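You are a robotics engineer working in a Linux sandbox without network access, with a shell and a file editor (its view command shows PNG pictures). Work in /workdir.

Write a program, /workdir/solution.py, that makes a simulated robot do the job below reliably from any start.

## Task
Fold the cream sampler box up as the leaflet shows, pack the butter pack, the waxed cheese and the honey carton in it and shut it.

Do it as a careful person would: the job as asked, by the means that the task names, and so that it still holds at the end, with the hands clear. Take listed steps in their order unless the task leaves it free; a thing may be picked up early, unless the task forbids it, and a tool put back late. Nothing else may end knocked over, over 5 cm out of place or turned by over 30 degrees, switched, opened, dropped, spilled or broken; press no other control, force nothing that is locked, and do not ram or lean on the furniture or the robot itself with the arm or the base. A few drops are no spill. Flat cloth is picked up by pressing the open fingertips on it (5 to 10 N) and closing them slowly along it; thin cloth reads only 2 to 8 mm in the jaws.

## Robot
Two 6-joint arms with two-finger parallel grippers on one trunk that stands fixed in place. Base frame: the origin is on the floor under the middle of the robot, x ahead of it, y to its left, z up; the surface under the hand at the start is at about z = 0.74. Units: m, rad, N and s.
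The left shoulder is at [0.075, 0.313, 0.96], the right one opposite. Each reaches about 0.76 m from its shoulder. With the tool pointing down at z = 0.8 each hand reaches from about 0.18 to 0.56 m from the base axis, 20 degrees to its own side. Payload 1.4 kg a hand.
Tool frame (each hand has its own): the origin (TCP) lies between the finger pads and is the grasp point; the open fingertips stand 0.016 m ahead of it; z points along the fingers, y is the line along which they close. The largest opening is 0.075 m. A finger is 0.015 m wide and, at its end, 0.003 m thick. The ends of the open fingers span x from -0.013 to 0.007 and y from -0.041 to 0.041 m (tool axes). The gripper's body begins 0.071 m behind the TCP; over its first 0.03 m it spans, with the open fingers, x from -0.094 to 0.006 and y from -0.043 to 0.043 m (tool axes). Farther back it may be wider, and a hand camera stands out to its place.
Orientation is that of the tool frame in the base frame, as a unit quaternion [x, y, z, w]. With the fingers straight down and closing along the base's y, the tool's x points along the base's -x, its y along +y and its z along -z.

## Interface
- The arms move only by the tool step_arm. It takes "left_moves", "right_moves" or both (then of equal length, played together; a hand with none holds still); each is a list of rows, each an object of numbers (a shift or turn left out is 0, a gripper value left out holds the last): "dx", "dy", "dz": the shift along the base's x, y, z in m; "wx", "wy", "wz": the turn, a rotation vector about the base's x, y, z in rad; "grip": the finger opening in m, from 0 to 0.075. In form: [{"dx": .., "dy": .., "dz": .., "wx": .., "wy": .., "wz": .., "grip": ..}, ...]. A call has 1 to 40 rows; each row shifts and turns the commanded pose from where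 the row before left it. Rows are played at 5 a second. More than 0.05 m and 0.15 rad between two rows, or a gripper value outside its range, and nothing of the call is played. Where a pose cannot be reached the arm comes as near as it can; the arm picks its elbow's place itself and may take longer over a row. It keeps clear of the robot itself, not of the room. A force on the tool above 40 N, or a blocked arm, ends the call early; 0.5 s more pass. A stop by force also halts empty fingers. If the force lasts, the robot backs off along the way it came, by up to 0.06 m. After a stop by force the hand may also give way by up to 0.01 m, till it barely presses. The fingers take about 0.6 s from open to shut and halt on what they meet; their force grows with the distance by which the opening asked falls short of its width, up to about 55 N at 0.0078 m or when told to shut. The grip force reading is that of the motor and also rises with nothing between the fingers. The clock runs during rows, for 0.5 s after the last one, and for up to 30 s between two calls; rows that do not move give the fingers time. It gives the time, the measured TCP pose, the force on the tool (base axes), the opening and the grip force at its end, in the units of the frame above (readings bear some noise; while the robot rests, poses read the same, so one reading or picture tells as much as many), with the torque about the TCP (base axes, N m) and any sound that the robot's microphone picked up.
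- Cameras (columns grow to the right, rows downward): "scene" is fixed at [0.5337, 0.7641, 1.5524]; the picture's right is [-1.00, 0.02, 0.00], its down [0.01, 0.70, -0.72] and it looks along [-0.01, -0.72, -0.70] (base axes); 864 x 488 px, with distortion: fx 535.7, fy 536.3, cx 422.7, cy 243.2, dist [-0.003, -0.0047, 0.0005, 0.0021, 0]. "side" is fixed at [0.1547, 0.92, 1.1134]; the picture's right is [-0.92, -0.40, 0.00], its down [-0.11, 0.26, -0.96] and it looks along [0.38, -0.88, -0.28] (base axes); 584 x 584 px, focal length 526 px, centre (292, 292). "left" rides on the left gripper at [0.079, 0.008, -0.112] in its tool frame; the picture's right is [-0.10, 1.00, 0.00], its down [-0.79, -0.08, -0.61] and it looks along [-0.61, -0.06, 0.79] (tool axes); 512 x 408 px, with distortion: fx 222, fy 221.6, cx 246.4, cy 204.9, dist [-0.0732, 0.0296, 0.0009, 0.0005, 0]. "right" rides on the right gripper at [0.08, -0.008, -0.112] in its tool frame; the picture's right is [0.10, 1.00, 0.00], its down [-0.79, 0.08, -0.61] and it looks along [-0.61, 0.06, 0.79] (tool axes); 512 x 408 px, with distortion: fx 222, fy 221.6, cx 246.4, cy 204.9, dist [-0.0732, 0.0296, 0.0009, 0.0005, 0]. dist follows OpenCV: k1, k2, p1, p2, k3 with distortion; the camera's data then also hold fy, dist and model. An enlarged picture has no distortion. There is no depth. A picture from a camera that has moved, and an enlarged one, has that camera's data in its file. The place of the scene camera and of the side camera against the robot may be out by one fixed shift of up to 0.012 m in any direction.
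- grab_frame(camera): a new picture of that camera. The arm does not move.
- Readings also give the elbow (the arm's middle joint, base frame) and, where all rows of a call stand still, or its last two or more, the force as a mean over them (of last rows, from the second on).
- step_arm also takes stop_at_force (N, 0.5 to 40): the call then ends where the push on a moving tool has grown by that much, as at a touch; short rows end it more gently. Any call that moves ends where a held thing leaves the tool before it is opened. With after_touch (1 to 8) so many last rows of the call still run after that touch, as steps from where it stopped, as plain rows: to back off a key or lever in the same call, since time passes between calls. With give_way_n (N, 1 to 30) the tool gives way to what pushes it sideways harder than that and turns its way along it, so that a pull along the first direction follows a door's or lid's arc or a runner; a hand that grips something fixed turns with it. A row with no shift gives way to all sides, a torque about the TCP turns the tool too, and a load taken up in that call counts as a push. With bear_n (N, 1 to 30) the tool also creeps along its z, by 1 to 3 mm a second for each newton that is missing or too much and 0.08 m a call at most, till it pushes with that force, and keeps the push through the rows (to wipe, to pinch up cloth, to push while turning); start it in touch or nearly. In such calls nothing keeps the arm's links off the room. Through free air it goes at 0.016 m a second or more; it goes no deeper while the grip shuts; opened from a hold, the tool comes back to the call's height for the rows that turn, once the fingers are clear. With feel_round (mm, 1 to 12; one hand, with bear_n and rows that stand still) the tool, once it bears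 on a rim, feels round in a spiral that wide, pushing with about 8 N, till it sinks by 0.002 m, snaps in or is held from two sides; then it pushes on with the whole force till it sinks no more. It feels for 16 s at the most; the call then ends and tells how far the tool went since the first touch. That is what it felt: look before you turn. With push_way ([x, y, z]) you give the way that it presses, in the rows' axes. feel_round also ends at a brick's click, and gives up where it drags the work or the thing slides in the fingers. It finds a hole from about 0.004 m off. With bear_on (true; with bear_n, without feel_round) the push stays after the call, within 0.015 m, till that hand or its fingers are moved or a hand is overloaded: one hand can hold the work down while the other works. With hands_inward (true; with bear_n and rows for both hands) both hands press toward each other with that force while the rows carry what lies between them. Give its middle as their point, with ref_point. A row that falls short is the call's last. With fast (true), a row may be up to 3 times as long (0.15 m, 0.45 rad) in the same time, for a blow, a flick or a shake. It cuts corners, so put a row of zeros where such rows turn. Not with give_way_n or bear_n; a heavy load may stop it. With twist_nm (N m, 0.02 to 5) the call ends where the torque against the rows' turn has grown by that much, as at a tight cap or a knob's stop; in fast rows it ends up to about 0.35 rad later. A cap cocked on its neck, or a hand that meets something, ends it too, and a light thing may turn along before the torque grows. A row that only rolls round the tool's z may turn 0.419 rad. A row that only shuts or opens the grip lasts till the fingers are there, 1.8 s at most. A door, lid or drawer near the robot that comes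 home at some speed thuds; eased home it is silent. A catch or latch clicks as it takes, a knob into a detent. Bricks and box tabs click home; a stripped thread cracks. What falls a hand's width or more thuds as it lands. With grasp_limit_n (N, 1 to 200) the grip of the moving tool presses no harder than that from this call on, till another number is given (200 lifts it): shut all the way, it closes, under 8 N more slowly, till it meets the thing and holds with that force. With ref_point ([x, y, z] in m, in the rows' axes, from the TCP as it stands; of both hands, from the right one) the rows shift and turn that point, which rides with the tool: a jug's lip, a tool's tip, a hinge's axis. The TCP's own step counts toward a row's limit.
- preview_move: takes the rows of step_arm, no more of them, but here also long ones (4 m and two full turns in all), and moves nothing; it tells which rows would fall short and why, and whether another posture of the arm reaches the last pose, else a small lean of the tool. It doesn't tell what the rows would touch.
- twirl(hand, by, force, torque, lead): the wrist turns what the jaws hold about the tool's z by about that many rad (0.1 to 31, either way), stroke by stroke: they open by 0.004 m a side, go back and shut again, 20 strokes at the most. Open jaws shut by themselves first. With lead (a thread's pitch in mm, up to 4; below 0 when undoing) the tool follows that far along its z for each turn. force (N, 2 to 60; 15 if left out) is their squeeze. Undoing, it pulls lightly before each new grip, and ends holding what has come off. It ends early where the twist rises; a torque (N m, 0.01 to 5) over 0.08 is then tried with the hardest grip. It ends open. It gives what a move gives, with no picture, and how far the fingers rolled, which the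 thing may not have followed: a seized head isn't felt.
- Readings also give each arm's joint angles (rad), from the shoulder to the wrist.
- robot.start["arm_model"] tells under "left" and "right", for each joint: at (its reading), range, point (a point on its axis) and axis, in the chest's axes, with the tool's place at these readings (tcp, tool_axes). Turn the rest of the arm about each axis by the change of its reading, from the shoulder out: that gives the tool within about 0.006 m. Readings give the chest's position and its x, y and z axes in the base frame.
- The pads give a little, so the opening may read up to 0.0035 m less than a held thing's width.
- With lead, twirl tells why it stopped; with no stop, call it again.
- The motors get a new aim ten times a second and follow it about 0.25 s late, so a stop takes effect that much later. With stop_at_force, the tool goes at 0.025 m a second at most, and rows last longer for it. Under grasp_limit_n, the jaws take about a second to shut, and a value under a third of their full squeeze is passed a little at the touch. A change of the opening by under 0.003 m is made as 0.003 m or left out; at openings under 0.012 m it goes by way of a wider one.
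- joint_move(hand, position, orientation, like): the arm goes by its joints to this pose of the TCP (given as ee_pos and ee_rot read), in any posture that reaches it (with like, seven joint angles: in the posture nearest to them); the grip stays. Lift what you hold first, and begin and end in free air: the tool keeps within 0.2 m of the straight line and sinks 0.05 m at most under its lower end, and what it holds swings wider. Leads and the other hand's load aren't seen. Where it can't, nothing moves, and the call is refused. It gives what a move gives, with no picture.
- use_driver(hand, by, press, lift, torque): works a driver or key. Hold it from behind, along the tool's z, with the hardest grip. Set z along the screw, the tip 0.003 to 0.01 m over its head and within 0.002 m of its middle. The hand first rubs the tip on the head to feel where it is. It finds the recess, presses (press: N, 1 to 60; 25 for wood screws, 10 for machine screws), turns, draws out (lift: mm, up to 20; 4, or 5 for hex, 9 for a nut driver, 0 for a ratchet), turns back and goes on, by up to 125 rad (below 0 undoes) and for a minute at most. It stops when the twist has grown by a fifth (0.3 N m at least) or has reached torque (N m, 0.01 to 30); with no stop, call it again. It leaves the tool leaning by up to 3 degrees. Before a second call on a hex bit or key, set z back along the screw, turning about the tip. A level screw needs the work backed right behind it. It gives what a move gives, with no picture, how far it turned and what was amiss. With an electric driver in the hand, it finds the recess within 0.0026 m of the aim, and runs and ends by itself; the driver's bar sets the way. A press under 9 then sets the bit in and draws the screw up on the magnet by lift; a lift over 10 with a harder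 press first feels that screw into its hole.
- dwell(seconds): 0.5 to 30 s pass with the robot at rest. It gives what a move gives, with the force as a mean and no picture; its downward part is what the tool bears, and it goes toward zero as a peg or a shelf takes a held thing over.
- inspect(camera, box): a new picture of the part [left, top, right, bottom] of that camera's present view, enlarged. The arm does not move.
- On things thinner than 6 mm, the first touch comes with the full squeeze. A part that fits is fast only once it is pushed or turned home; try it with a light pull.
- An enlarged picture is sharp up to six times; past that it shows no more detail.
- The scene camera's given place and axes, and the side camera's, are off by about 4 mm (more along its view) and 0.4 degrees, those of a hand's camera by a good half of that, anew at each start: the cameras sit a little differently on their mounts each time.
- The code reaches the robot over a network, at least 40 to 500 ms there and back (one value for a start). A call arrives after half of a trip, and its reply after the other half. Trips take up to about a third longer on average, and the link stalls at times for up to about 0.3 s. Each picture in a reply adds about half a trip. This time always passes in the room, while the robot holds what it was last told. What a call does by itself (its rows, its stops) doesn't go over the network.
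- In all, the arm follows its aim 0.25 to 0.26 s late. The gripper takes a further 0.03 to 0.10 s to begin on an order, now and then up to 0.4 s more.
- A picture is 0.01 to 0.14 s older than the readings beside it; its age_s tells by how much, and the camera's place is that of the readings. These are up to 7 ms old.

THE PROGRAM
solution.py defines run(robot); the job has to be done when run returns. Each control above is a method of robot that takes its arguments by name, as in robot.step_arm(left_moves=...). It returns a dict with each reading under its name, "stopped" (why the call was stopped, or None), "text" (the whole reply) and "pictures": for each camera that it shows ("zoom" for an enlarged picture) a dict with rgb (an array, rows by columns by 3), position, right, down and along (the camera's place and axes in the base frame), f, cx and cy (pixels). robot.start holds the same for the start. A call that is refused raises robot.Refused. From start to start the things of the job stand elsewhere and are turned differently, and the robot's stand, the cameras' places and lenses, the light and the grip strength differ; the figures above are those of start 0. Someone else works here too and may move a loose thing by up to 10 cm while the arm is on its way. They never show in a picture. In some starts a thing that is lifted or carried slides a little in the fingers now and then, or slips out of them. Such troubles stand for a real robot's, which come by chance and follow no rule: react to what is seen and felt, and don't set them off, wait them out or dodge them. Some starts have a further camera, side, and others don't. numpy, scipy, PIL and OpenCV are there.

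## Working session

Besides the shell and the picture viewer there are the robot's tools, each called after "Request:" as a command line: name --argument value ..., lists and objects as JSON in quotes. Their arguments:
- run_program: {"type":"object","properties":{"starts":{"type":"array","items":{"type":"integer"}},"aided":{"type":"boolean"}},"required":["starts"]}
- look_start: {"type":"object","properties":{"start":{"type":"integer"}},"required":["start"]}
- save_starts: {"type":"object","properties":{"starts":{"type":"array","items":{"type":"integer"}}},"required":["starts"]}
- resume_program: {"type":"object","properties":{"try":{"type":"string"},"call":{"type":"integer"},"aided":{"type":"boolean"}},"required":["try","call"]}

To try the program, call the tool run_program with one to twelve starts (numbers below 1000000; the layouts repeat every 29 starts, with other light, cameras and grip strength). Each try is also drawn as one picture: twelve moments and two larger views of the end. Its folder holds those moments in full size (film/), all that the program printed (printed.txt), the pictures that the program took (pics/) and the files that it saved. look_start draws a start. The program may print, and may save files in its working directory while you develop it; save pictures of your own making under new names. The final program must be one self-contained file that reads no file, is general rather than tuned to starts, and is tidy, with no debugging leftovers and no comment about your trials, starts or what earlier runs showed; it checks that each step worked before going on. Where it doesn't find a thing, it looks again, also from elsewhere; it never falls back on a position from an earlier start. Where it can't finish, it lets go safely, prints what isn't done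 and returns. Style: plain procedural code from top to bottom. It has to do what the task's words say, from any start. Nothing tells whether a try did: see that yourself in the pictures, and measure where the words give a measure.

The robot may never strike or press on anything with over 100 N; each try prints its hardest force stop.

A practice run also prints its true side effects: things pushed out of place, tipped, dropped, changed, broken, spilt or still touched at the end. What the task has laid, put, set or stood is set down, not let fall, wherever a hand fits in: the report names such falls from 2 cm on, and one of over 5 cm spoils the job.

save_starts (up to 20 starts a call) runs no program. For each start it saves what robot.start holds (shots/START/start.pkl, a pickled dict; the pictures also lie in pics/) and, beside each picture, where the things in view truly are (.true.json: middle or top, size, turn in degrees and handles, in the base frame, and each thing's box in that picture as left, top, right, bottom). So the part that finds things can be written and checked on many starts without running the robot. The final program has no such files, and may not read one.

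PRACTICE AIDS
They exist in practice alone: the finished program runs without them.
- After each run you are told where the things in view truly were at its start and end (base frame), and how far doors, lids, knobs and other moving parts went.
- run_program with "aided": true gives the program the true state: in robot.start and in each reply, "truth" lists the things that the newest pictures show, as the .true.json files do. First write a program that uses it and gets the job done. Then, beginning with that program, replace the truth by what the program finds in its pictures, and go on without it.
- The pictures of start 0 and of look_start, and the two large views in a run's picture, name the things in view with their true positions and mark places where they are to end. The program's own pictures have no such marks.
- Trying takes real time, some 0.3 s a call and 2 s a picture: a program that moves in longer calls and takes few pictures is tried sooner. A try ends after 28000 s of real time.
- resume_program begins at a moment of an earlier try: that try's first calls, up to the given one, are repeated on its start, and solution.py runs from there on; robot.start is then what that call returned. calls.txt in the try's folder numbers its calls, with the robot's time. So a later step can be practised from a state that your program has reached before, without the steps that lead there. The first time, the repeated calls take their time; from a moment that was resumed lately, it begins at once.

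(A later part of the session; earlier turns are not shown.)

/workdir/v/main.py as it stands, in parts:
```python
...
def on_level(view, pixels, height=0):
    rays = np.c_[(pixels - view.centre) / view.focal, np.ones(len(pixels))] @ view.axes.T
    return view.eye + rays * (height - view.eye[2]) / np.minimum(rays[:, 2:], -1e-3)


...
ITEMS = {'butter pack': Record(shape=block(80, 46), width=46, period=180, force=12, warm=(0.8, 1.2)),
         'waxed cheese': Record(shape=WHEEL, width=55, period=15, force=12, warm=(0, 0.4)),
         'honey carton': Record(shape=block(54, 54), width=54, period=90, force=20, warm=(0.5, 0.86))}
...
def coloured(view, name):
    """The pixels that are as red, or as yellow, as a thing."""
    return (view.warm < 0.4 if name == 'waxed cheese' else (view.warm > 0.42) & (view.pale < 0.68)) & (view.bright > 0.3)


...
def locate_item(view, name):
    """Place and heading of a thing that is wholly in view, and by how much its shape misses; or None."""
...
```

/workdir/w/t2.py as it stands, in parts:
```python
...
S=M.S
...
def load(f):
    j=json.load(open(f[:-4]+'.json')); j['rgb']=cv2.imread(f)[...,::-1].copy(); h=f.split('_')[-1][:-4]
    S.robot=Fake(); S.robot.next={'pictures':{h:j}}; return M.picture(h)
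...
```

```bash
cd /workdir && cat v/parts/1_arm.py
```

```text
"""Fold the cream sampler box, pack the butter, the cheese and the honey in it, and shut it.

Lengths are in mm, forces in N and turns in degrees (joints in rad). The room frame has the axes of the base,
with heights counted from the table top. The box frame lies in the middle of the box's floor, with U toward the
lid and V to the left of that. The arms are soft, so a push is made by aiming past the place that is touched.
"""
import re
from types import SimpleNamespace as Record

import cv2
import numpy as np
from scipy.optimize import least_squares, lsq_linear
from scipy.spatial.transform import Rotation

HANDS = ('left', 'right')
OTHER = {'left': 'right', 'right': 'left'}
SIGN = {'left': 1, 'right': -1}
U, V, UP = np.eye(3)
ZERO = np.zeros(3)
TABLE = np.array([0, 0, 740.0])
DOWN = np.diag([-1.0, 1.0, -1.0])
TIP = np.array([-3.0, 0.0, 16.0])

JOINTS = [0, 1, 3, 4, 5, 6]
STIFFNESS = np.array([80, 76, 67, 9.2, 9.2, 10]) * 1e3
FLEX = np.array([0, 0.6, 2.4, 8, 8.5, 0]) * 1e-6
# How an arm differs from its readings: joint offsets, flex, shift and tilt of its mount, and of its camera.
IDEAL = np.zeros(24)
USUAL = np.r_[np.zeros(6), np.ones(6), np.zeros(12)]
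SPREAD = np.r_[[0.02] * 3, [0.05] * 3, [0.4] * 6, 12, 5, 6, 0.01, 0.02, 0.005, [2.2] * 3, [0.003] * 3]

S = Record()


class Trouble(Exception):
    """A step did not go as planned."""


# ---------------------------------------------------------------- turns and frames

def rotation(vector):
    return Rotation.from_rotvec(vector).as_matrix()


def rotation_vector(matrix):
    return Rotation.from_matrix(matrix).as_rotvec()


def yaw(angle):
    return rotation(UP * np.radians(angle))


def wrap(angle, period=360):
    return (angle + period / 2) % period - period / 2


def swing(first, second, angle):
    """The direction that lies `angle` from the first direction toward the second."""
    return first * np.cos(np.radians(angle)) + second * np.sin(np.radians(angle))


def lean(toward, angle, turn):
    """The tool's turn with its upper end leant toward a level direction."""
    return rotation(np.cross(UP, toward) * np.radians(angle)) @ turn


def to_room(point):
    return np.r_[S.box[:2], 0] + yaw(S.box[2]) @ point


def to_box(point):
    return yaw(-S.box[2]) @ (point - np.r_[S.box[:2], 0])


def across(direction):
    """Fingers down and closing along a direction of the box, with the camera on the robot's side."""
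    closing = direction * np.sign((yaw(S.box[2]) @ direction)[1])
    return np.c_[np.cross(UP, closing), closing, -UP]


# ---------------------------------------------------------------- the arms

def read_arm_model(hand):
    model = S.robot.start['arm_model'][hand]
    chest = np.array(S.robot.start['chest position']) * 1000 - TABLE
    return Record(points=np.array(model['point'])[JOINTS] * 1000 + chest, axes=np.array(model['axis'])[JOINTS],
                  angles=np.array(model['at'])[JOINTS], limits=np.array(model['range'])[JOINTS].T,
                  tcp=np.array(model['tcp']) * 1000 + chest,
                  turn=Rotation.from_matrix(np.array(model['tool_axes']).T).as_matrix())


def links(hand, angles):
    """Joint points, joint axes, tool point and tool turn of the ideal arm."""
    arm = S.arm[hand]
    turn, shift, points, axes = np.eye(3), ZERO, [], []
    for point, axis, step in zip(arm.points, arm.axes, rotation(arm.axes * (angles - arm.angles)[:, None])):
        points.append(turn @ point + shift)
        axes.append(turn @ axis)
        shift, turn = shift + turn @ (point - step @ point), turn @ step
    return np.array(points), np.array(axes), turn @ arm.tcp + shift, turn @ arm.turn


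def tool_pose(hand, angles, errors, offset=ZERO):
    """Place of a point of the tool, the tool's turn and the Jacobian, for motor angles and the arm's errors."""
    points, axes, tcp, turn = links(hand, angles)
    masses = np.array([points[1] + points[2], points[2] + points[3], points[5] + tcp]) / 2
    weights = np.array([[10, 10, 12], [10, 10, 12], [0, 10, 12], [0, 0, 12], [0, 0, 12], [0, 0, 0]])
    load = np.sum(axes * np.cross(weights @ masses - weights.sum(1)[:, None] * points, -UP), 1)
    points, axes, tcp, turn = links(hand, angles + errors[:6] + errors[6:12] * FLEX * load)
    point, tilt = tcp + turn @ offset, rotation(errors[15:18])
    jacobian = np.vstack([np.cross(axes, point - points).T, axes.T])
    return points[0] + errors[12:15] + tilt @ (point - points[0]), tilt @ turn, jacobian


def solve_arm(hand, point, turn, angles, errors, offset=ZERO, margin=0.05):
    """Motor angles that put the tool's point in place, turned as nearly as they can; and the turn they miss."""
    low, high = S.arm[hand].limits + margin * np.array([[1, 1, 11, 1, 1, 1], [-1] * 6])
    scale = np.array([1, 1, 1, 30, 30, 30])
    angles = np.clip(angles, low, high)
    for _ in range(40):
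        now, now_turn, jacobian = tool_pose(hand, angles, errors, offset)
        miss = np.r_[point - now, rotation_vector(turn @ now_turn.T)]
        damping = np.sqrt(2 + 60 * np.linalg.norm(miss * scale)) * np.eye(6)
        change = lsq_linear(np.vstack([jacobian * scale[:, None], damping]), np.r_[miss * scale, np.zeros(6)],
                            (np.maximum(low - angles, -0.3), np.minimum(high - angles, 0.3)), 'bvls').x
        angles = angles + change
        if abs(change).max() < 1e-4:
            break
    return angles, np.degrees(np.linalg.norm(miss[3:])) + np.linalg.norm(miss[:3])


def out_of_reach(hand, point, turn):
    """By about how many degrees the hand would miss a pose of its fingertips."""
    return solve_arm(hand, point, turn, np.array([0, 0.5, 1.4, 1.2, 1.57, 0]), S.errors[hand], TIP)[1]


def call(control, **arguments):
    S.reading = getattr(S.robot, control)(**arguments)
    S.heard += str(S.reading.get('heard') or '')
    return S.reading


def camera_place(shot):
    return (np.array(shot['position']) * 1000 - TABLE,
            Rotation.from_matrix(np.c_[shot['right'], shot['down'], shot['along']]).as_matrix())


def read_mount(hand):
    """Place and axes of a hand's camera in its tool frame, as the robot gives them."""
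    (tcp, turn), (eye, axes) = read_pose(hand), camera_place(S.robot.start['pictures'][hand])
    return turn.T @ (eye - tcp), turn.T @ axes


def read_pose(hand):
    return (np.array(S.reading[hand + '_ee_pos']) * 1000 - TABLE,
            Rotation.from_quat(S.reading[hand + '_ee_rot']).as_matrix())


def motor_angles(hand, pose=None):
    """The motor angles at which the ideal arm has a pose, or else the pose that was last read."""
    near = np.array(S.reading[hand + '_joint angles'])[JOINTS]
    return solve_arm(hand, *(pose or read_pose(hand)), near, IDEAL, margin=0)[0]


def width(hand):
    return S.reading[hand + '_width'] * 1000


def finger_offset(jaw, grip):
    return TIP + V * jaw * grip / 2


def fingertip(hand):
    """Where the fingertip that is being guided truly is, in the box frame."""
    aim = S.aim[hand]
    offset, angles = finger_offset(aim.jaw, aim.grip), motor_angles(hand)
    jacobian = tool_pose(hand, angles, S.errors[hand], offset)[2]
    return to_box(tool_pose(hand, angles - FLEX * (aim.push @ jacobian[:3]), S.errors[hand], offset)[0])


# ---------------------------------------------------------------- moving

def way(point=None, turn=None, grip=None, push=None, finger=ZERO):
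    """A way point of the fingertips in the room; with `finger`, of the one fingertip that lies on that side."""
    return Record(point=point, turn=turn, grip=grip, push=push, finger=finger)


def at(point=None, turn=None, grip=None, push=None, finger=ZERO):
    """A way point given in the box frame."""
    axes = yaw(S.box[2])
    return way(None if point is None else to_room(point), None if turn is None else axes @ turn, grip,
               None if push is None else axes @ push, axes @ finger)


WAIT = [way()]


def aim_at_motors(hand, angles, grip):
    """Take up that the hand is now told to be at these motor angles."""
    tcp, turn, _ = tool_pose(hand, angles, S.errors[hand])
    S.aim[hand] = Record(tcp=tcp, turn=turn, grip=grip, push=ZERO, jaw=0, angles=angles,
                         sent=tool_pose(hand, angles, IDEAL)[:2])


def leg(aim, goal):
    """Start and end of the stretch from an aim to a way point; what the way point leaves out stays."""
    turn = aim.turn if goal.turn is None else goal.turn
    jaw = aim.jaw if goal.point is None else np.sign(round(turn[:, 1] @ goal.finger, 3))
    start = aim.tcp + aim.turn @ finger_offset(jaw, aim.grip)
    return Record(aim=aim, jaw=jaw, start=start, shift=ZERO if goal.point is None else goal.point - start,
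                  spin=rotation_vector(turn @ aim.turn.T), grip=0 if goal.grip is None else goal.grip - aim.grip,
                  push=ZERO if goal.push is None else goal.push - aim.push)


def aim_along(hand, stretch, part, angles):
    """The aim at a part of a stretch, with the pose that must be sent to be there and to push as wanted."""
    point, turn = stretch.start + part * stretch.shift, rotation(part * stretch.spin) @ stretch.aim.turn
    grip, push = stretch.aim.grip + part * stretch.grip, stretch.aim.push + part * stretch.push
    offset = finger_offset(stretch.jaw, grip)
    angles, _ = solve_arm(hand, point, turn, angles, S.errors[hand], offset)
    reached, _, jacobian = tool_pose(hand, angles, S.errors[hand], offset)
    if np.linalg.norm(reached - point) > 5:
        raise Trouble(f'the {hand} hand cannot reach there')
    wound = np.clip(angles + push @ jacobian[:3] / STIFFNESS, *(S.arm[hand].limits + [[0.03], [-0.03]]))
    return Record(tcp=point - turn @ offset, turn=turn, grip=grip, push=push, jaw=stretch.jaw, angles=angles,
                  sent=links(hand, wound)[2:])


def rows_between(before, after):
    """For each hand, the rows that lead from one aim to the next."""
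    steps = {hand: np.r_[(after[hand].sent[0] - before[hand].sent[0]) / 1000,
                         rotation_vector(after[hand].sent[1] @ before[hand].sent[1].T)] for hand in HANDS}
    pieces = 1 + int(max(max(np.linalg.norm(step[:3]) / 0.048, np.linalg.norm(step[3:]) / 0.148)
                         for step in steps.values()))
    return {hand: pieces * [dict(zip(('dx', 'dy', 'dz', 'wx', 'wy', 'wz'), (steps[hand] / pieces).tolist()),
                                 grip=float(np.clip(after[hand].grip, 0, 75)) / 1000)] for hand in HANDS}


def play(plan, hands, options):
    """Lead the hands through a list of aims. Card that slides out of the fingers is no reason to stop."""
    while plan:
        rows, reached, before = {hand: [] for hand in HANDS}, [], S.aim
        for number, aims in enumerate(plan):
            more = rows_between(before, aims)
            if len(reached) + len(more['left']) > 40:
                break
            rows = {hand: rows[hand] + more[hand] for hand in HANDS}
            reached, before = reached + [number] * len(more['left']), aims
        reply = call('step_arm', **{hand + '_moves': rows[hand] for hand in hands}, **options)
        short = {key: value for key, value in reply.items() if 'reach' in key}
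        ended = reply['stopped'] or ''.join(short.values())
        row = re.search(r'row (\d+)', ended)
        done = reached[int(row[1]) - 1 if row else -1]
        S.aim = dict(plan[done])
        for hand in HANDS:
            if reply['stopped'] or any(key.startswith(hand) for key in short):
                aim_at_motors(hand, motor_angles(hand), width(hand))
                S.adrift.add(hand)
        if ended and (S.carrying or 'held thing' not in ended):
            raise Trouble(ended)
        plan, hands = (plan[done:], HANDS) if ended else (plan[done + 1:], hands)


def move(hand, path, other=(), step=30, ramp=3, **options):
    """Lead a hand through way points, and the other hand in time with it; at most `step` and `ramp` a row."""
    paths = {hand: list(path), OTHER[hand]: list(other)} if other else {hand: list(path)}
    aims, plan = S.aim, []
    for index in range(max(map(len, paths.values()))):
        stretches = {name: leg(aims[name], (paths[name][index:] + WAIT)[0]) for name in paths}
        count = int(np.ceil(max(max(np.linalg.norm(s.shift) / step, np.linalg.norm(s.spin) / 0.13,
                                    np.linalg.norm(s.push) / ramp, 1) for s in stretches.values())))
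        for row in range(1, count + 1):
            aims = aims | {name: aim_along(name, stretches[name], row / count, aims[name].angles) for name in paths}
            plan.append(aims)
    play(plan, list(paths), options)


def travel(hand, goal, height=None):
    """Go to a way point through free air: up, over the box, and down."""
    aim = S.aim[hand]
    height = box_height() + 55 if height is None else height
    start = aim.tcp + aim.turn @ TIP
    start, end = np.r_[start[:2], max(start[2], height)], np.r_[goal.point[:2], max(goal.point[2], height)]
    path = [way(push=ZERO)] * bool(aim.push.any()) + [way(start)]
    if hand in S.adrift:
        move(hand, path, ramp=7)
        reset_arm(hand)
        return travel(hand, goal, height)
    if np.linalg.norm(rotation_vector(goal.turn @ aim.turn.T)) > 1.7:
        middle = (start + end) / 2
        outward = middle - S.arm[hand].points[0]
        path.append(way(middle, yaw(np.degrees(np.arctan2(outward[1], outward[0]))) @ DOWN))
    move(hand, path + [way(end, goal.turn, goal.grip, finger=goal.finger), goal], step=40, ramp=7)


def rest_place(hand):
    return np.array([290, SIGN[hand] * 340, 230.0])


def stand_by(hand):
    if np.linalg.norm(S.aim[hand].tcp - rest_place(hand)) > 40:
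        travel(hand, way(rest_place(hand), DOWN))


def reset_arm(hand):
    """Bring a hand to its place of rest by its joints, after which it is known what it has been told."""
    angles, _ = solve_arm(hand, rest_place(hand), DOWN, np.array([0, 0.5, 1.4, 1.2, 1.57, 0]), IDEAL, TIP)
    _, _, tcp, turn = links(hand, angles)
    call('joint_move', hand=hand, position=((tcp + TABLE) / 1000).tolist(),
         orientation=Rotation.from_matrix(turn).as_quat().tolist(), like=np.insert(angles, 2, 0).tolist())
    aim_at_motors(hand, angles, width(hand))
    S.adrift.discard(hand)


def let_go():
    """Open the hands and draw them out along their fingers, the one that holds the card down last."""
    S.carrying = False
    for hand in sorted(HANDS, key=lambda name: -width(name) - S.aim[name].tcp[2] / 100):
        for _ in range(3):
            try:
                grip = min(width(hand) + 30, 75) if width(hand) > 1 else 0
                move(hand, [way(push=ZERO), way(grip=grip)] + 2 * WAIT, ramp=7, grasp_limit_n=200)
                aim = S.aim[hand]
                point = aim.tcp + aim.turn @ TIP
                if point[2] < 200:
                    point = point - 60 * aim.turn[:, 2]
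                    move(hand, [way(point), way(np.r_[point[:2], max(point[2], box_height() + 40, 120)])], step=20)
                break
            except Trouble:
                continue
    for hand in sorted(HANDS, key=lambda name: -SIGN[name] * S.aim[name].tcp[1]):
        reset_arm(hand)
```

```bash
cd /workdir && cat v/parts/5_lid.py v/parts/9_run.py; cat v/dev.py; cat w/t2.py; cat v/sh.py
```

```text
# ---------------------------------------------------------------- folding the lid

BACK = np.array([66.5, 0, 1.5])
GRIP_ON_FRONT = np.array([-63.0, 0, 35])


def on_lid(wall, lid, reach, outside=0):
    """A point on the lid, for the angles of the back wall and of the lid."""
    return (BACK + 51.3 * swing(U, UP, wall) + reach * swing(U, UP, wall + lid)
            + outside * swing(U, UP, wall + lid - 90))


def lid_turn(angle):
    return lean(U, angle, across(U))


def grip_front_wall():
    stand_by('left')
    travel('right', at(GRIP_ON_FRONT + 40 * UP, lid_turn(0), 36))
    move('right', [at(GRIP_ON_FRONT)], step=15)
    pinch('right', 'front wall', 5, 13)


def raise_back():
    """Lift the box to get a finger under the lid, and raise back wall and lid, which then stay off the table."""
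    watch_box('right', ['back wall'])
    if S.creases['back wall'] + S.creases['lid'] > 9:
        return
    grip_front_wall()
    travel('left', at(305 * U + 60 * UP, lid_turn(48), 0))
    move('right', [at(GRIP_ON_FRONT + 14 * UP, lid_turn(-7), push=UP)] + WAIT)
    move('left', [at(302 * U + 8 * UP), at(260 * U + 8 * UP)], step=15)

    def under(angle):
        return at(on_lid(angle, 0, 142), lid_turn(np.interp(angle, (10, 60), (50, 60))), push=swing(UP, -U, angle))

    move('left', [under(5), under(10)], [at(GRIP_ON_FRONT, lid_turn(0), push=ZERO), at(push=-6 * UP)])
    move('left', [under(angle) for angle in range(15, 61, 5)] + 3 * WAIT)
    move('left', [under(angle) for angle in range(60, 11, -8)] + [at(312 * U + 40 * UP, push=ZERO)], [at(push=ZERO)])
    move('right', [at(grip=36)] + 2 * WAIT + [at(GRIP_ON_FRONT + 60 * UP)])
    expect('left', {'back wall': 16}, 8)


def fold_rim(hand, hinge, out, held, tilt, top):
    """Slip a finger under a wing or the flap, pin the lid to the table with the other hand, and sweep it over."""
    def over_lid(angle, push=ZERO):
        point = on_lid(angle, 0, held[0] - 117.8) + held[1] * V + 1.5 * UP
        return at(point, lean(-out, tilt, across(out)), 0, push)

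    other = OTHER[hand]
    stand_by(other)
    slip_under(hand, hinge, out, 29)
    travel(other, over_lid(45))
    move(other, [over_lid(angle) for angle in (35, 25, 15, 8)] + [over_lid(0, -3 * UP), at(push=-20 * UP)],
         step=9, ramp=6)
    sweep(hand, hinge, out, 29, top, 12)
    move(other, [at(push=ZERO)] + [over_lid(angle) for angle in (10, 20, 30, 40, 50)], ramp=8)


def fold_flap():
    """Fold the flap only a little past square: it must stay springy to hold the lid shut."""
    watch_box('left', ['flap'])
    for top in (102, 114):
        if S.creases['flap'] < 48:
            fold_rim('left', 240 * U + 1.5 * UP, U, (170, 0), 25, top)
            expect('right', {'flap': 55}, 25)


def fold_wing(hand):
    """Fold a wing flat on the lid, so that it rests just past square."""
    name, out = hand + ' wing', SIGN[hand] * V
    watch_box(hand, [name])
    if S.creases[name] < 85:
        fold_rim(hand, 190 * U + 97.3 * out + 1.5 * UP, out, (172, -35 * SIGN[hand]), 15, 168)
        expect(OTHER[hand], {name: 99}, 14)


# ---------------------------------------------------------------- packing

# For each thing: where across the box it is let down, and where it is then slid to.
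SLOTS = {'butter pack': (0, 0), 'waxed cheese': (60, 54), 'honey carton': (-60, -53)}


def seen_in_slot(view, name):
    """Whether a thing's colour spans most of the place where it belongs in the box."""
    low, high = ITEMS[name].warm
    colour = ((view.warm < 0.62) & (view.pale > 0.7) if name == 'waxed cheese'
              else (view.warm > low) & (view.warm < high) & (view.pale < 0.74))
    disc = np.array([radius * swing(U, V, angle) for radius in range(10, 30, 2) for angle in range(0, 360, 6)])
    pixels = project(view, to_room(np.array([3, SLOTS[name][1], 35])) + disc[None])
    seen = disc[sample(colour, pixels)[0] > 0.5, :2]
    return len(seen) > 40 and cv2.contourArea(cv2.convexHull(np.float32(seen))) > 1400


def pack(name):
    """Bring a thing to the side of the box, lift it over the wall and set it into its place."""
    if seen_in_slot(watch_box('left', target=ZERO), name):
        return
    hand, heading = hover_over(name)
    final = wrap(S.box[2]) - (0 if name == 'butter pack' else SIGN[hand] * 90)
    beside, above, end = (to_room(np.array([3, side, 14])) for side in (SIGN[hand] * 170, *SLOTS[name]))
    fetch(hand, name, heading, beside, final)
    move(hand, [way(beside + 58 * UP), way(above + 58 * UP), way(above + 44 * UP)] + WAIT, step=20)
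    move(hand, [way(above), way(end), way(end - UP, push=-UP)] + WAIT, step=7)
    put_down(hand, name)
    if not seen_in_slot(watch_box(hand, target=ZERO), name):
        raise Trouble(f'the {name} is not in its place')


# ---------------------------------------------------------------- shutting

def on_flap(wall, lid, flap, reach):
    return on_lid(wall, lid, 122.2) + reach * swing(U, UP, wall + lid + flap) + 1.5 * swing(U, UP, wall + lid + flap - 90)


def raised(slope):
    """The angles of back wall and lid at a slope of the lid: the wall gives first, until it stands upright."""
    wall = min(slope - S.creases['lid'], 90)
    return wall, slope - wall


def stand_lid_up():
    """Raise the back wall and the lid from behind; while they lie low, the box is held by its front wall for that."""
    def behind(slope, force):
        return at(on_lid(*raised(slope), max(70, 102 - 0.62 * slope), 3), lid_turn(55), push=force * swing(UP, -U, slope))

    low = S.creases['back wall'] + S.creases['lid'] < 60
    if low:
        grip_front_wall()
        travel('left', at(295 * U + 60 * UP, lid_turn(55), 0))
        move('left', [at(280 * U + 20 * UP), at(200 * U + 16 * UP)], [at(push=-5 * UP)])
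        move('left', [behind(*stage) for stage in ((20, 1), (35, 1), (50, 1), (65, 1.5), (80, 1.5), (100, 2), (115, 3))]
             + WAIT, [at(push=2 * U - 5 * UP)], step=15)
        move('left', [behind(107, 1)], [at(push=ZERO)])
        move('right', [at(grip=28)] + 2 * WAIT + [at(GRIP_ON_FRONT + 40 * UP), at(-105 * U + 130 * UP)])
    else:
        travel('left', at(190 * U + 110 * UP, lid_turn(55), 0))
        move('left', [behind(slope, 1) for slope in (80, 95, 107)], step=10)
    travel('right', at(on_flap(*raised(104), S.creases['flap'], 26) + 25 * UP, lid_turn(0), 40, finger=-U), 220)


def back_the_box():
    """Bear the lid halfway down by its flap, and set the left fingers behind the box, on the table and at the wall."""
    move('right', [at(on_flap(*raised(slope), flap, 27), push=-down * UP, finger=-U) for slope, flap, down
                   in ((104, S.creases['flap'], 0), (118, 60, 1.5), (128, 62, 1.7), (137, 64, 1.7))] + WAIT, step=10)
    move('left', [at(125 * U + 120 * UP, push=ZERO), at(150 * U + 30 * UP, lid_turn(38), 70, finger=U),
                  at(138 * U + 10 * UP, finger=U)], step=20)
    move('left', [at(120 * U + 6 * UP, finger=U), at(120 * U, push=-3 * UP, finger=U), at(push=-15 * UP)], step=7)


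def lower_lid(*stages):
    """Lead one finger on the lid and one on the flap through stages; give the height that is left."""
    for lid, flap, reach, inward in stages:
        rear = on_lid(90, lid, 70, 1.5)
        span = rear - on_flap(90, lid, flap, reach) - inward * U
        turn = lid_turn(-np.degrees(np.arctan2(span[2], span[0])))
        lag = bear(rear, turn, np.linalg.norm(span), U, (0, 0, -13), (6, 0, -1.5))
    return -lag[2]


def tuck_flap():
    """Bend the flap in as the lid comes down; where it lands on the front wall, rise and bend it farther."""
    lower_lid((54, 78, 28, 1), (58, 92, 28, 2))
    for inward in (4, 7, 10):
        lower_lid((62, 100, 28, inward), (66, 104, 28, inward), (69, 104, 28, inward), (72, 102, 27, inward))
        if lower_lid((76, 100, 23, inward), (81, 97, 14, inward / 2)) < 7:
            lower_lid((86, 93, 5, -3), (90, 90, -4, -5))
            return
        move('right', [at(push=3 * U - 2 * UP)])
    raise Trouble('the flap does not go in')


def shut():
    """Shut the lid with its flap inside the front wall, and see that it stays shut."""
    watch_box('right', ['back wall', 'lid'])
    stand_lid_up()
    back_the_box()
    S.creases.update({'back wall': 50, 'lid': 45})
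    tuck_flap()
    move('right', 5 * WAIT + [at(push=ZERO), at(10 * U + 125 * UP, finger=U), at(-140 * U + 220 * UP)], step=20, ramp=8)
    move('left', [at(push=ZERO), at(160 * U + 30 * UP, finger=U), at(280 * U + 200 * UP)], ramp=8)
    call('dwell', seconds=10)
    expect('left', {'back wall': 90, 'lid': 90}, 8)


# ---------------------------------------------------------------- the job

def begin(robot):
    S.robot, S.reading, S.heard, S.carrying = robot, robot.start, '', False
    S.arm = {hand: read_arm_model(hand) for hand in HANDS}
    S.mount = {hand: read_mount(hand) for hand in HANDS}
    S.errors = {hand: USUAL for hand in HANDS}
    S.tint = {hand: (1, 1, 120) for hand in HANDS}
    S.aim, S.adrift, S.items, S.rounds = {}, set(), {}, []
    S.box, S.creases = np.array([450.0, 0, 0]), dict.fromkeys(CREASES, 0.0)
    S.near, S.far = 0, 900
    for hand in HANDS:
        aim_at_motors(hand, motor_angles(hand), width(hand))


def attempt(step, *arguments):
    """Do a step; where it goes wrong, let go and do it anew. Tell whether it was done."""
    for _ in range(4):
        try:
            step(*arguments)
            return True
        except (Trouble, S.robot.Refused) as trouble:
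            print(f'{step.__name__}: {trouble}')
            let_go()
    return False


STEPS = [('finding the box and the things', survey),
         ('making room', clear_table),
         ('laying the box square', square_blank),
         ('measuring the box', refine_arms),
         ('the right side', fold_side, 'right'),
         ('the left side', fold_side, 'left'),
         ('the right back ear', fold_back_ear, 'right'),
         ('the left back ear', fold_back_ear, 'left'),
         ('turning the box', turn_box, CROSSWISE),
         ('the left front ear', fold_front_ear, 'left'),
         ('the right front ear', fold_front_ear, 'right'),
         ('the front wall', fold_front),
         ('the back wall', raise_back),
         ('the flap', fold_flap),
         ('turning the box back', lambda: turn_box(lengthwise())),
         ('the left wing', fold_wing, 'left'),
         ('the right wing', fold_wing, 'right'),
         *((f'packing the {name}', pack, name) for name in SLOTS),
         ('turning the box for shutting', turn_box, CROSSWISE),
         ('shutting the box', shut)]


def run(robot):
    begin(robot)
    let_go()
    for number, (_, *step) in enumerate(STEPS):
        if not attempt(*step):
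            print('Not done:', ', '.join(name for name, *_ in STEPS[number:]))
            return
    stand_by('left')
    print('The box is folded, packed and shut.')
"""dev harness: wraps the robot, logs truth against estimates, checkpoints"""
import sys,pickle,glob,os,time,traceback,copy,numpy as np
sys.path.insert(0,'/workdir/v')
import main as M
S=M.S
np.set_printoptions(precision=1,suppress=True,linewidth=220)
SH={'right side':'Rs','left side':'Ls','right front ear':'Rfe','left front ear':'Lfe','right back ear':'Rbe','left back ear':'Lbe','front wall':'fw','wall top':'wt','inner wall':'iw','back wall':'bw','lid':'lid','right lid wing':'Rw','left lid wing':'Lw','lid flap':'fl','right wing':'Rw','left wing':'Lw','flap':'fl'}
D=M.Record(n=0,truth={},f=None,t=None,ang={},gauge=np.zeros(3),step='')
def log(*a): print(*a,file=D.f,flush=True)
def tbox():
    t=D.truth.get('cream sampler box'); return np.array([t['centre'][0]*1000,t['centre'][1]*1000,t['yaw']+90]) if t else np.zeros(3)
def angs(a,keys=None): return ' '.join(f'{k}={v:.0f}' for k,v in a.items() if abs(v)>1.5 and (keys is None or k in keys))
class Proxy:
    def __init__(s,r): s._r=r; s.start=r.start; s.Refused=r.Refused; s.note(r.start)
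    def note(s,r):
        for t in r.get('truth') or []:
            D.truth[t['name']]=t
            if 'now' in t: D.ang[SH[t['name'][18:]]]=t['now']
    def __getattr__(s,k):
        def f(**kw):
            D.n+=1
            try: r=getattr(s._r,k)(**kw)
            except s.Refused as e: log(D.n,'REFUSED',k,e); raise
            s.note(r)
            for key in r:
                if 'reach' in key or key=='heard' or (key=='stopped' and r[key]): log(' ',D.n,'*',where(),key,r[key])
            return r
        return f
def where():
    st=[f for f in traceback.extract_stack() if not f.filename.endswith('dev.py') and f.name not in('call','play','move','travel','picture','look','attempt')]
    return f'{st[-1].name}:{st[-1].lineno}'
def wrapf(name,after):
    f=getattr(M,name)
    def g(*a,**k):
        r=f(*a,**k); after(r,*a,**k); return r
    g.__name__=name; setattr(M,name,g)
def after_move(r,hand,path,other=(),**k):
    o=f'{D.n} {where()}'
    for h in ([hand,M.OTHER[hand]] if other else [hand]):
        a=S.aim[h]; tip=M.fingertip(h); want=M.to_box(a.tcp+a.turn@M.finger_offset(a.jaw,a.grip))
        o+=f" {h[0].upper()}{tip} e{want-tip} F{M.yaw(-S.box[2])@S.reading[h+'_contact_force']} w{M.width(h):.1f}"+(f"/{S.reading[h+'_finger_force']:.0f}N" if M.width(h)>1 and S.reading[h+'_finger_force']>2 else '')
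    b=tbox()+D.gauge; t=D.truth.get('cream sampler box',{})
    ch={k:v for k,v in D.ang.items() if abs(v-D.last.get(k,0))>1.5}; D.last.update(ch)
    for n in M.ITEMS:
        q=D.truth.get(n)
        if q:
            c=np.r_[np.array(q['centre'])*1000-(0,0,740),q.get('yaw',0),q.get('tilt',0)]
            if np.abs(c-D.last.get(n,0))[[0,1,2,4]].max()>2.5: o+=f' {n[:3]}{c.round().astype(int)}'; D.last[n]=c
    print(o,'box',M.to_box(np.r_[b[:2],0])[:2],round(M.wrap(b[2]-S.box[2])),*([f"tilt{t['tilt']}"] if t.get('tilt') else []),' '.join(f'{k}={v:.0f}' for k,v in ch.items()),file=D.t,flush=True)
def after_box(r,view,loose=()):
    d=S.box-tbox()-D.gauge; d[2]=M.wrap(d[2]); est={SH[k]:v for k,v in S.creases.items()}
    log(' ',D.n,'box',view.hand[0],'ok' if r else 'FAIL',f'{D.fit.share:.2f}/{D.fit.count}',S.box,'err',d,' '.join(f'{k}={est[k]:.0f}/{D.ang.get(k,0):.0f}' for k in est if abs(est[k]-D.ang.get(k,0))>6 or k in [SH[x] for x in loose]))
def after_cal(r,rounds):
    D.gauge=r[1]-tbox(); D.gauge[2]=M.wrap(D.gauge[2]); log(' ',D.n,'cal',r[2],'gauge',D.gauge)
def after_item(r,name):
    t=D.truth[name]; log(' ',D.n,name[:6],S.items[name],'err',S.items[name][:2]-D.gauge[:2]-np.array(t['centre'][:2])*1000,round(M.wrap(S.items[name][2]-t.get('yaw',0),M.ITEMS[name].period)))
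def items():
    b=tbox(); o=''
    for n in M.ITEMS:
        t=D.truth.get(n)
        if t: o+=f" {n[:3]}{M.yaw(-b[2])@(np.array(t['centre'])*1000-np.r_[b[:2],740])}"+(f"tilt{t['tilt']}" if t.get('tilt') else '')
    return o
def install():
    wrapf('move',after_move); wrapf('locate_box',after_box); wrapf('calibrate',after_cal); wrapf('hover_over',after_item)
    wrapf('fit_outline',lambda r,*a:setattr(D,'fit',r))
    wrapf('locate_blank',lambda r,v,*a:r or log(' ',D.n,'blank FAIL',v.hand,D.fit.share,D.fit.count))
    wrapf('map_table',lambda r:(log('  near',S.near,'far',S.far),[after_item(0,n) for n in M.ITEMS]))
    M.print=lambda *a:log(' ',D.n,'!!',*a)
def save():
    st={k:v for k,v in vars(S).items() if k not in('robot','reading','watched')}; st['reading']={k:v for k,v in S.reading.items() if k!='pictures'}
    st['rounds']=[[M.Record(**{k:v for k,v in vars(f).items() if k not in('green','warm','pale','bright','table','card')}) for f in r] for r in S.rounds]
    pickle.dump((st,{k:v for k,v in vars(D).items() if k not in('f','t','fit')}),open(f'ck_{D.n}.pkl','wb'))
def once(step,*a):
    try: step(*a); return True
    except M.Trouble as e: log(' ',D.n,'!!',e); return False
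def run(robot,resume=None,first=0,last=99,steps=None,single=False):
    D.f=open('log.txt','w'); D.t=open('trace.txt','w'); D.last={}; install(); px=Proxy(robot)
    try:
        if robot.start['time']>0:
            for f in sorted(glob.glob('/workdir/runs/*/ck_*.pkl'))[::-1]:
                st,d=pickle.load(open(f,'rb'))
                if abs(st['reading']['time']-robot.start['time'])<.11 and all(np.allclose(st['reading'][k],robot.start[k],atol=2e-3) for k in('left_ee_pos','right_ee_pos')): break
            else: raise Exception('no checkpoint')
            if not first: first=[int(l.split()[1]) for l in open(os.path.dirname(f)+'/log.txt') if l.startswith('==') and f" n={d['n']} " in l][0]+1
            vars(S).update(st); vars(D).update(d); S.robot=px; S.adrift=getattr(S,'adrift',set()); S.carrying=False
        else: M.begin(px); M.let_go()
        for i,(name,*step) in list(enumerate(steps or M.STEPS))[first:last+1]:
            t=time.process_time(); ok=(once if single else M.attempt)(*step); save()
            log(f'== {i} {name} {"ok" if ok else "FAILED"} n={D.n} t={S.reading["time"]:.0f} cpu={time.process_time()-t:.0f}',tbox(),angs(D.ang),items() if 'pack' in name or 'shut' in name else '')
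            if not ok: break
    except Exception: log(traceback.format_exc()[-1500:])
import sys,pickle,json,glob,cv2; sys.path.insert(0,'/workdir/v')
import main as M, numpy as np
np.set_printoptions(precision=1,suppress=True,linewidth=200)
S=M.S
class Fake:
    def grab_frame(s,camera): return s.next
def load(f):
    j=json.load(open(f[:-4]+'.json')); j['rgb']=cv2.imread(f)[...,::-1].copy(); h=f.split('_')[-1][:-4]
    S.robot=Fake(); S.robot.next={'pictures':{h:j}}; return M.picture(h)
def draw(f,fit,col=(0,255,0),im=None):
    j=json.load(open(f[:-4]+'.json')); K=np.array([[j['f'],0,j['cx']],[0,j['fy'],j['cy']],[0,0,1]]); E=K.copy(); E[1,1]=E[0,0]
    if im is None: im=cv2.undistort(cv2.imread(f),K,np.array(j['dist'],float),None,E)
    for c in M.panel_corners(fit.box,fit.creases): cv2.polylines(im,[np.int32(M.project(fit,c)*8)],True,col,1,cv2.LINE_AA,3)
    return im
if __name__=='__main__':
  ims=[]
  for r,ck,nums in (('099_start11',41,(13,16,21,25,29,33,38,42)),('099_start14',40,(12,15,20,24,28,32,37,41))):
    st,d=pickle.load(open(f'runs/{r}/ck_{ck}.pkl','rb')); vars(S).update(st)
    for h in M.HANDS: print(h,(S.errors[h]-M.USUAL)/M.SPREAD)
    for n,fit in zip(nums,S.rounds[0]):
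        print(n,fit.hand,fit.box,fit.count,round(fit.share,2),fit.eye,fit.angles,fit.apex)
"""sh.py [run number|-] : logs of all starts of a run.  sh.py RUN_startN t A B : trace lines A..B.  sh.py RUN p n n n : picture montage"""
import sys,glob,cv2,numpy as np,os
a=sys.argv[1:]; last=sorted(glob.glob('/workdir/runs/*'))[-1].split('/')[-1][:3]
key=a[0] if a and a[0]!='-' else last; key=key.replace('-',last)
ds=sorted(glob.glob(f'/workdir/runs/{key}'+('' if 'start' in key else '*')))
if len(a)<2 or a[1]=='s':
    for d in ds:
        print('#',d.split('/')[-1]); L=open(d+'/log.txt').read().splitlines()
        if len(a)>1: L=[l for l in L if l.startswith('==') and ('FAILED' in l or l==[x for x in L if x.startswith('==')][-1]) or '!!' in l or 'FAIL' in l or ' * ' in l and 'click' not in l or 'Error' in l]
        print('\n'.join(l[:230] for l in L))
elif a[1]=='t':
    for d in ds:
        print('#',d.split('/')[-1])
        for l in open(d+'/trace.txt'):
            if (a[2].isdigit() and int(a[2])<=int(l.split()[0])<=int(a[3])) or (not a[2].isdigit() and l.split()[1].split(':')[0] in a[2:]): print(' '.join(l.split()).replace('[ ','[').replace(' ]',']'))
else:
    fs=[f for d in ds for f in sorted(glob.glob(d+'/pics/*.png')) if len(a)==2 or int(os.path.basename(f).split('_')[0]) in map(int,a[2:])]
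    Hh=408 if len(fs)<=6 else 255; rows=[[]]
    for f in fs:
        im=cv2.imread(f); im=cv2.resize(im,(int(im.shape[1]*Hh/im.shape[0]),Hh),interpolation=cv2.INTER_AREA); cv2.putText(im,os.path.basename(f)[:-4],(3,15),0,.5,(0,255,0),2)
        if sum(i.shape[1] for i in rows[-1])+im.shape[1]>1600: rows.append([])
        rows[-1].append(im)
    rows=[np.hstack(r) for r in rows]; Wd=max(r.shape[1] for r in rows)
    cv2.imwrite('/workdir/w/a.png',np.vstack([np.pad(r,((0,0),(0,Wd-r.shape[1]),(0,0))) for r in rows]))
```

```bash
cd /workdir && ls runs/100_start19/pics | head -50 | tr '\n' ' '; cat runs/100_start19/log.txt | cut -c1-200; python v/sh.py 100_start19 p 53 58 63 68 72 77
```

```text
000_left.json 000_left.png 000_right.json 000_right.png 000_scene.json 000_scene.png 000_side.json 000_side.png 011_left.json 011_left.png 015_left.json 015_left.png 018_left.json 018_left.png 023_right.json 023_right.png 027_right.json 027_right.png 031_right.json 031_right.png 035_right.json 035_right.png 040_left.json 040_left.png 044_left.json 044_left.png 048_left.json 048_left.png 053_right.json 053_right.png 058_left.json 058_left.png 063_right.json 063_right.png 068_left.json 068_left.png 073_right.json 073_right.png 078_left.json 078_left.png 083_right.json 083_right.png 088_left.json 088_left.png 093_right.json 093_right.png 101_left.json 101_left.png 105_left.json 105_left.png   35 cal [1.7 2.5 0.9 0.9 1.2 1.2 1.1 1.9] gauge [-13.5  -3.4  -0.8]
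  74 !! survey: the waxed cheese is not to be seen
  107 cal [1.3 2.4 0.9 1.  0.9 1.4 0.9 1.9 1.4 2.  0.8 0.3 1.2 1.1 1.1 1.5] gauge [-13.   -3.5  -0.9]
  146 !! survey: the waxed cheese is not to be seen
  179 cal [1.2 2.2 0.9 1.  0.8 1.4 1.  1.9 1.2 1.9 0.9 0.4 1.1 1.1 1.  1.5 1.2 1.6 0.7 0.3 1.4 1.3 1.1 1.1] gauge [-12.8  -3.4  -0.9]
  218 !! survey: the waxed cheese is not to be seen
  251 cal [1.1 2.2 0.9 1.1 0.7 1.4 1.1 1.9 1.1 1.8 0.9 0.5 0.9 1.1 1.  1.5 1.2 1.6 0.7 0.3 1.3 1.2 1.  1.1 1.1 1.8 0.6 0.4 1.3 1.2 1.1 1.4] gauge [-12.8  -3.5  -0.9]
  290 !! survey: the waxed cheese is not to be seen
== 0 finding the box and the things FAILED n=294 t=478 cpu=15 [348. 102.  19.]  
```

View /workdir/w/a.png

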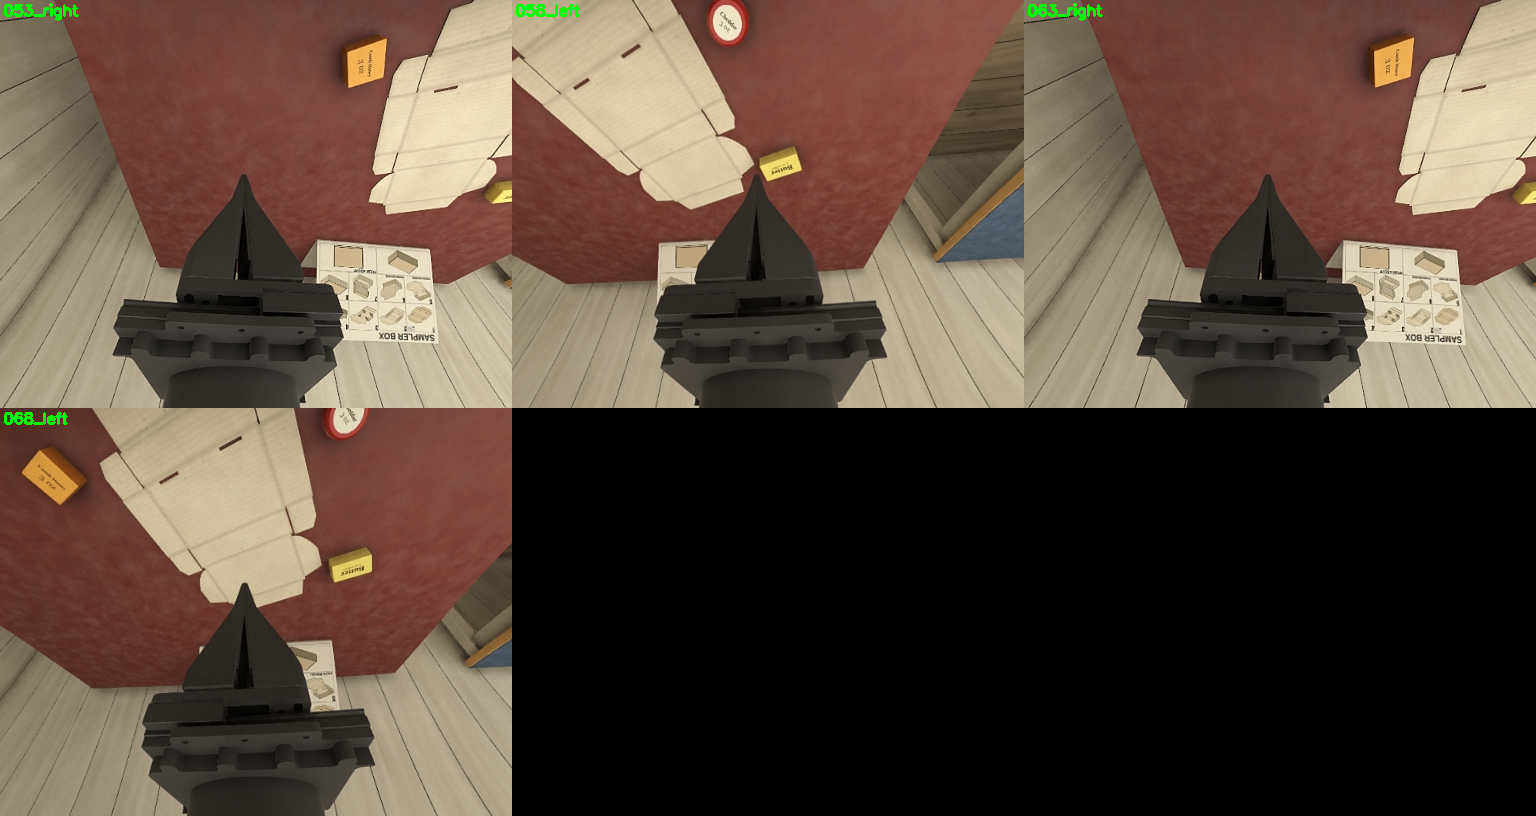

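```bash
cd /workdir && cat > w/t3.py <<'E'
import sys; sys.path.insert(0,'w')
from t2 import *
def probe(r,ck,files,name):
    st,d=pickle.load(open(f'runs/{r}/ck_{ck}.pkl','rb')); vars(S).update(st)
    print(r,'near',S.near,'far',S.far)
    for f in files:
        f=glob.glob(f'runs/{r}/pics/{f:03d}_*.png')
        if not f: continue
        f=f[0]; v=load(f)
        low,high=M.ITEMS[name].warm
        _,patches,sizes,_=cv2.connectedComponentsWithStats(M.coloured(v,name).astype(np.uint8))
        print(f, 'eye',v.eye, 'top', M.on_level(v,np.array([[246.,0]]))[0], M.locate_item(v,name))
        for n in np.flatnonzero(sizes[1:,4]>30)+1:
            o=cv2.convexHull(cv2.findNonZero(np.uint8(patches==n)))[:,0].astype(float); g=M.on_level(v,o,32)
            print('   ',sizes[n],(g.min(0)+g.max(0))/2,round(np.percentile(v.warm[patches==n],80),2),round(cv2.contourArea(np.float32(g[:,:2]))))
if __name__=='__main__':
    probe('100_start19',294,(48,58,68,78,88),'waxed cheese')
    print(open('runs/100_start18/log.txt').read()[:900])
E
python w/t3.py; ls runs/100_start18/pics/*.png | head -40 | xargs -n1 basename | tr '\n' ' '
```

```text
100_start19 near 171.0 far 900
runs/100_start19/pics/048_left.png eye [199.4 326.5 398.4] top [234.8 330.2   0. ] None
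    [197   0   4  16  37] [232.9 271.   32. ] 0.39 33
    [208   0  32  38 259] [247.8 298.8  32. ] 0.38 850
runs/100_start19/pics/058_left.png eye [201.2 329.3 399.4] top [232.4 334.2  -0. ] None
    [193   0   5  11  32] [228.2 271.5  32. ] 0.39 28
    [202   0  34  41 288] [246.8 296.5  32. ] 0.38 1020
runs/100_start19/pics/068_left.png eye [202.2 159.3 399.6] top [235.4 160.6   0. ] None
    [327   0  35  24 193] [255.5 282.   32. ] 0.38 559
runs/100_start19/pics/078_left.png eye [202.9 359.4 398.5] top [231.5 454.5   0. ] None
    [97  0  8 20 72] [224.2 276.7  32. ] 0.38 70
    [121   0  28  50 414] [241.3 302.9  32. ] 0.37 1139
runs/100_start19/pics/088_left.png eye [193.9  15.4 396. ] top [247.2  -8.4   0. ] None
  34 cal [1.2 1.7 0.7 1.6 2.3 2.  1.9 1.5] gauge [-6.2 -6.9 -1.1]
  73 !! survey: the waxed cheese is not to be seen
  106 cal [1.2 1.5 0.6 1.8 2.3 1.6 1.8 1.3 1.2 1.5 1.2 1.6 2.4 2.3 1.7 1.3] gauge [-6.3 -6.6 -1.1]
  near 228.0 far 765.0
  113 butter [487.2 230.9  11. ] err [ 3.5 -2.4] -1
  113 waxed  [474.4 141.4   0.7] err [-4.3  2. ] 3
  113 honey  [ 426.6 -398.8    0.1] err [-1.1  1.8] 2
== 0 finding the box and the things ok n=113 t=196 cpu=6 [388. -47.  17.]  
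  117 butter [489.  230.8  10.6] err [ 5.3 -2.5] -1
  126 waxed  [481.4 139.2 -18.4] err [ 2.7 -0.2] -1
== 1 making room ok n=132 t=244 cpu=1 [388. -47.  17.]  
  135 box l ok 1.00/228 [382.3 -55.2  15.8] err [ 0.6 -1.6 -0.1] 
  144 box l ok 1.00/216 [340.3  -6.1   2.3] err [ 1.6 -1.5  0.4] 
== 2 laying the box square ok n=144 t=269 cpu=1 [345.   2.   3.]  
  170 cal [1.4 1.9 1.  1.9 2.7 1.8 2.3 1.  1.6 1.9 1.5 1.7 2.9 2.4 2
000_left.png 000_right.png 000_scene.png 000_side.png 010_left.png 014_left.png 017_left.png 022_right.png 026_right.png 030_right.png 034_right.png 039_left.png 044_left.png 048_left.png 053_right.png 058_left.png 063_right.png 068_left.png 073_right.png 078_left.png 083_right.png 088_left.png 093_right.png 101_left.png 105_left.png 108_left.png 113_right.png 117_right.png 120_right.png 124_right.png 129_left.png 132_left.png 136_left.png 140_right.png 145_left.png 156_left.png 166_left.png 177_left.png 180_left.png 183_left.png 
```

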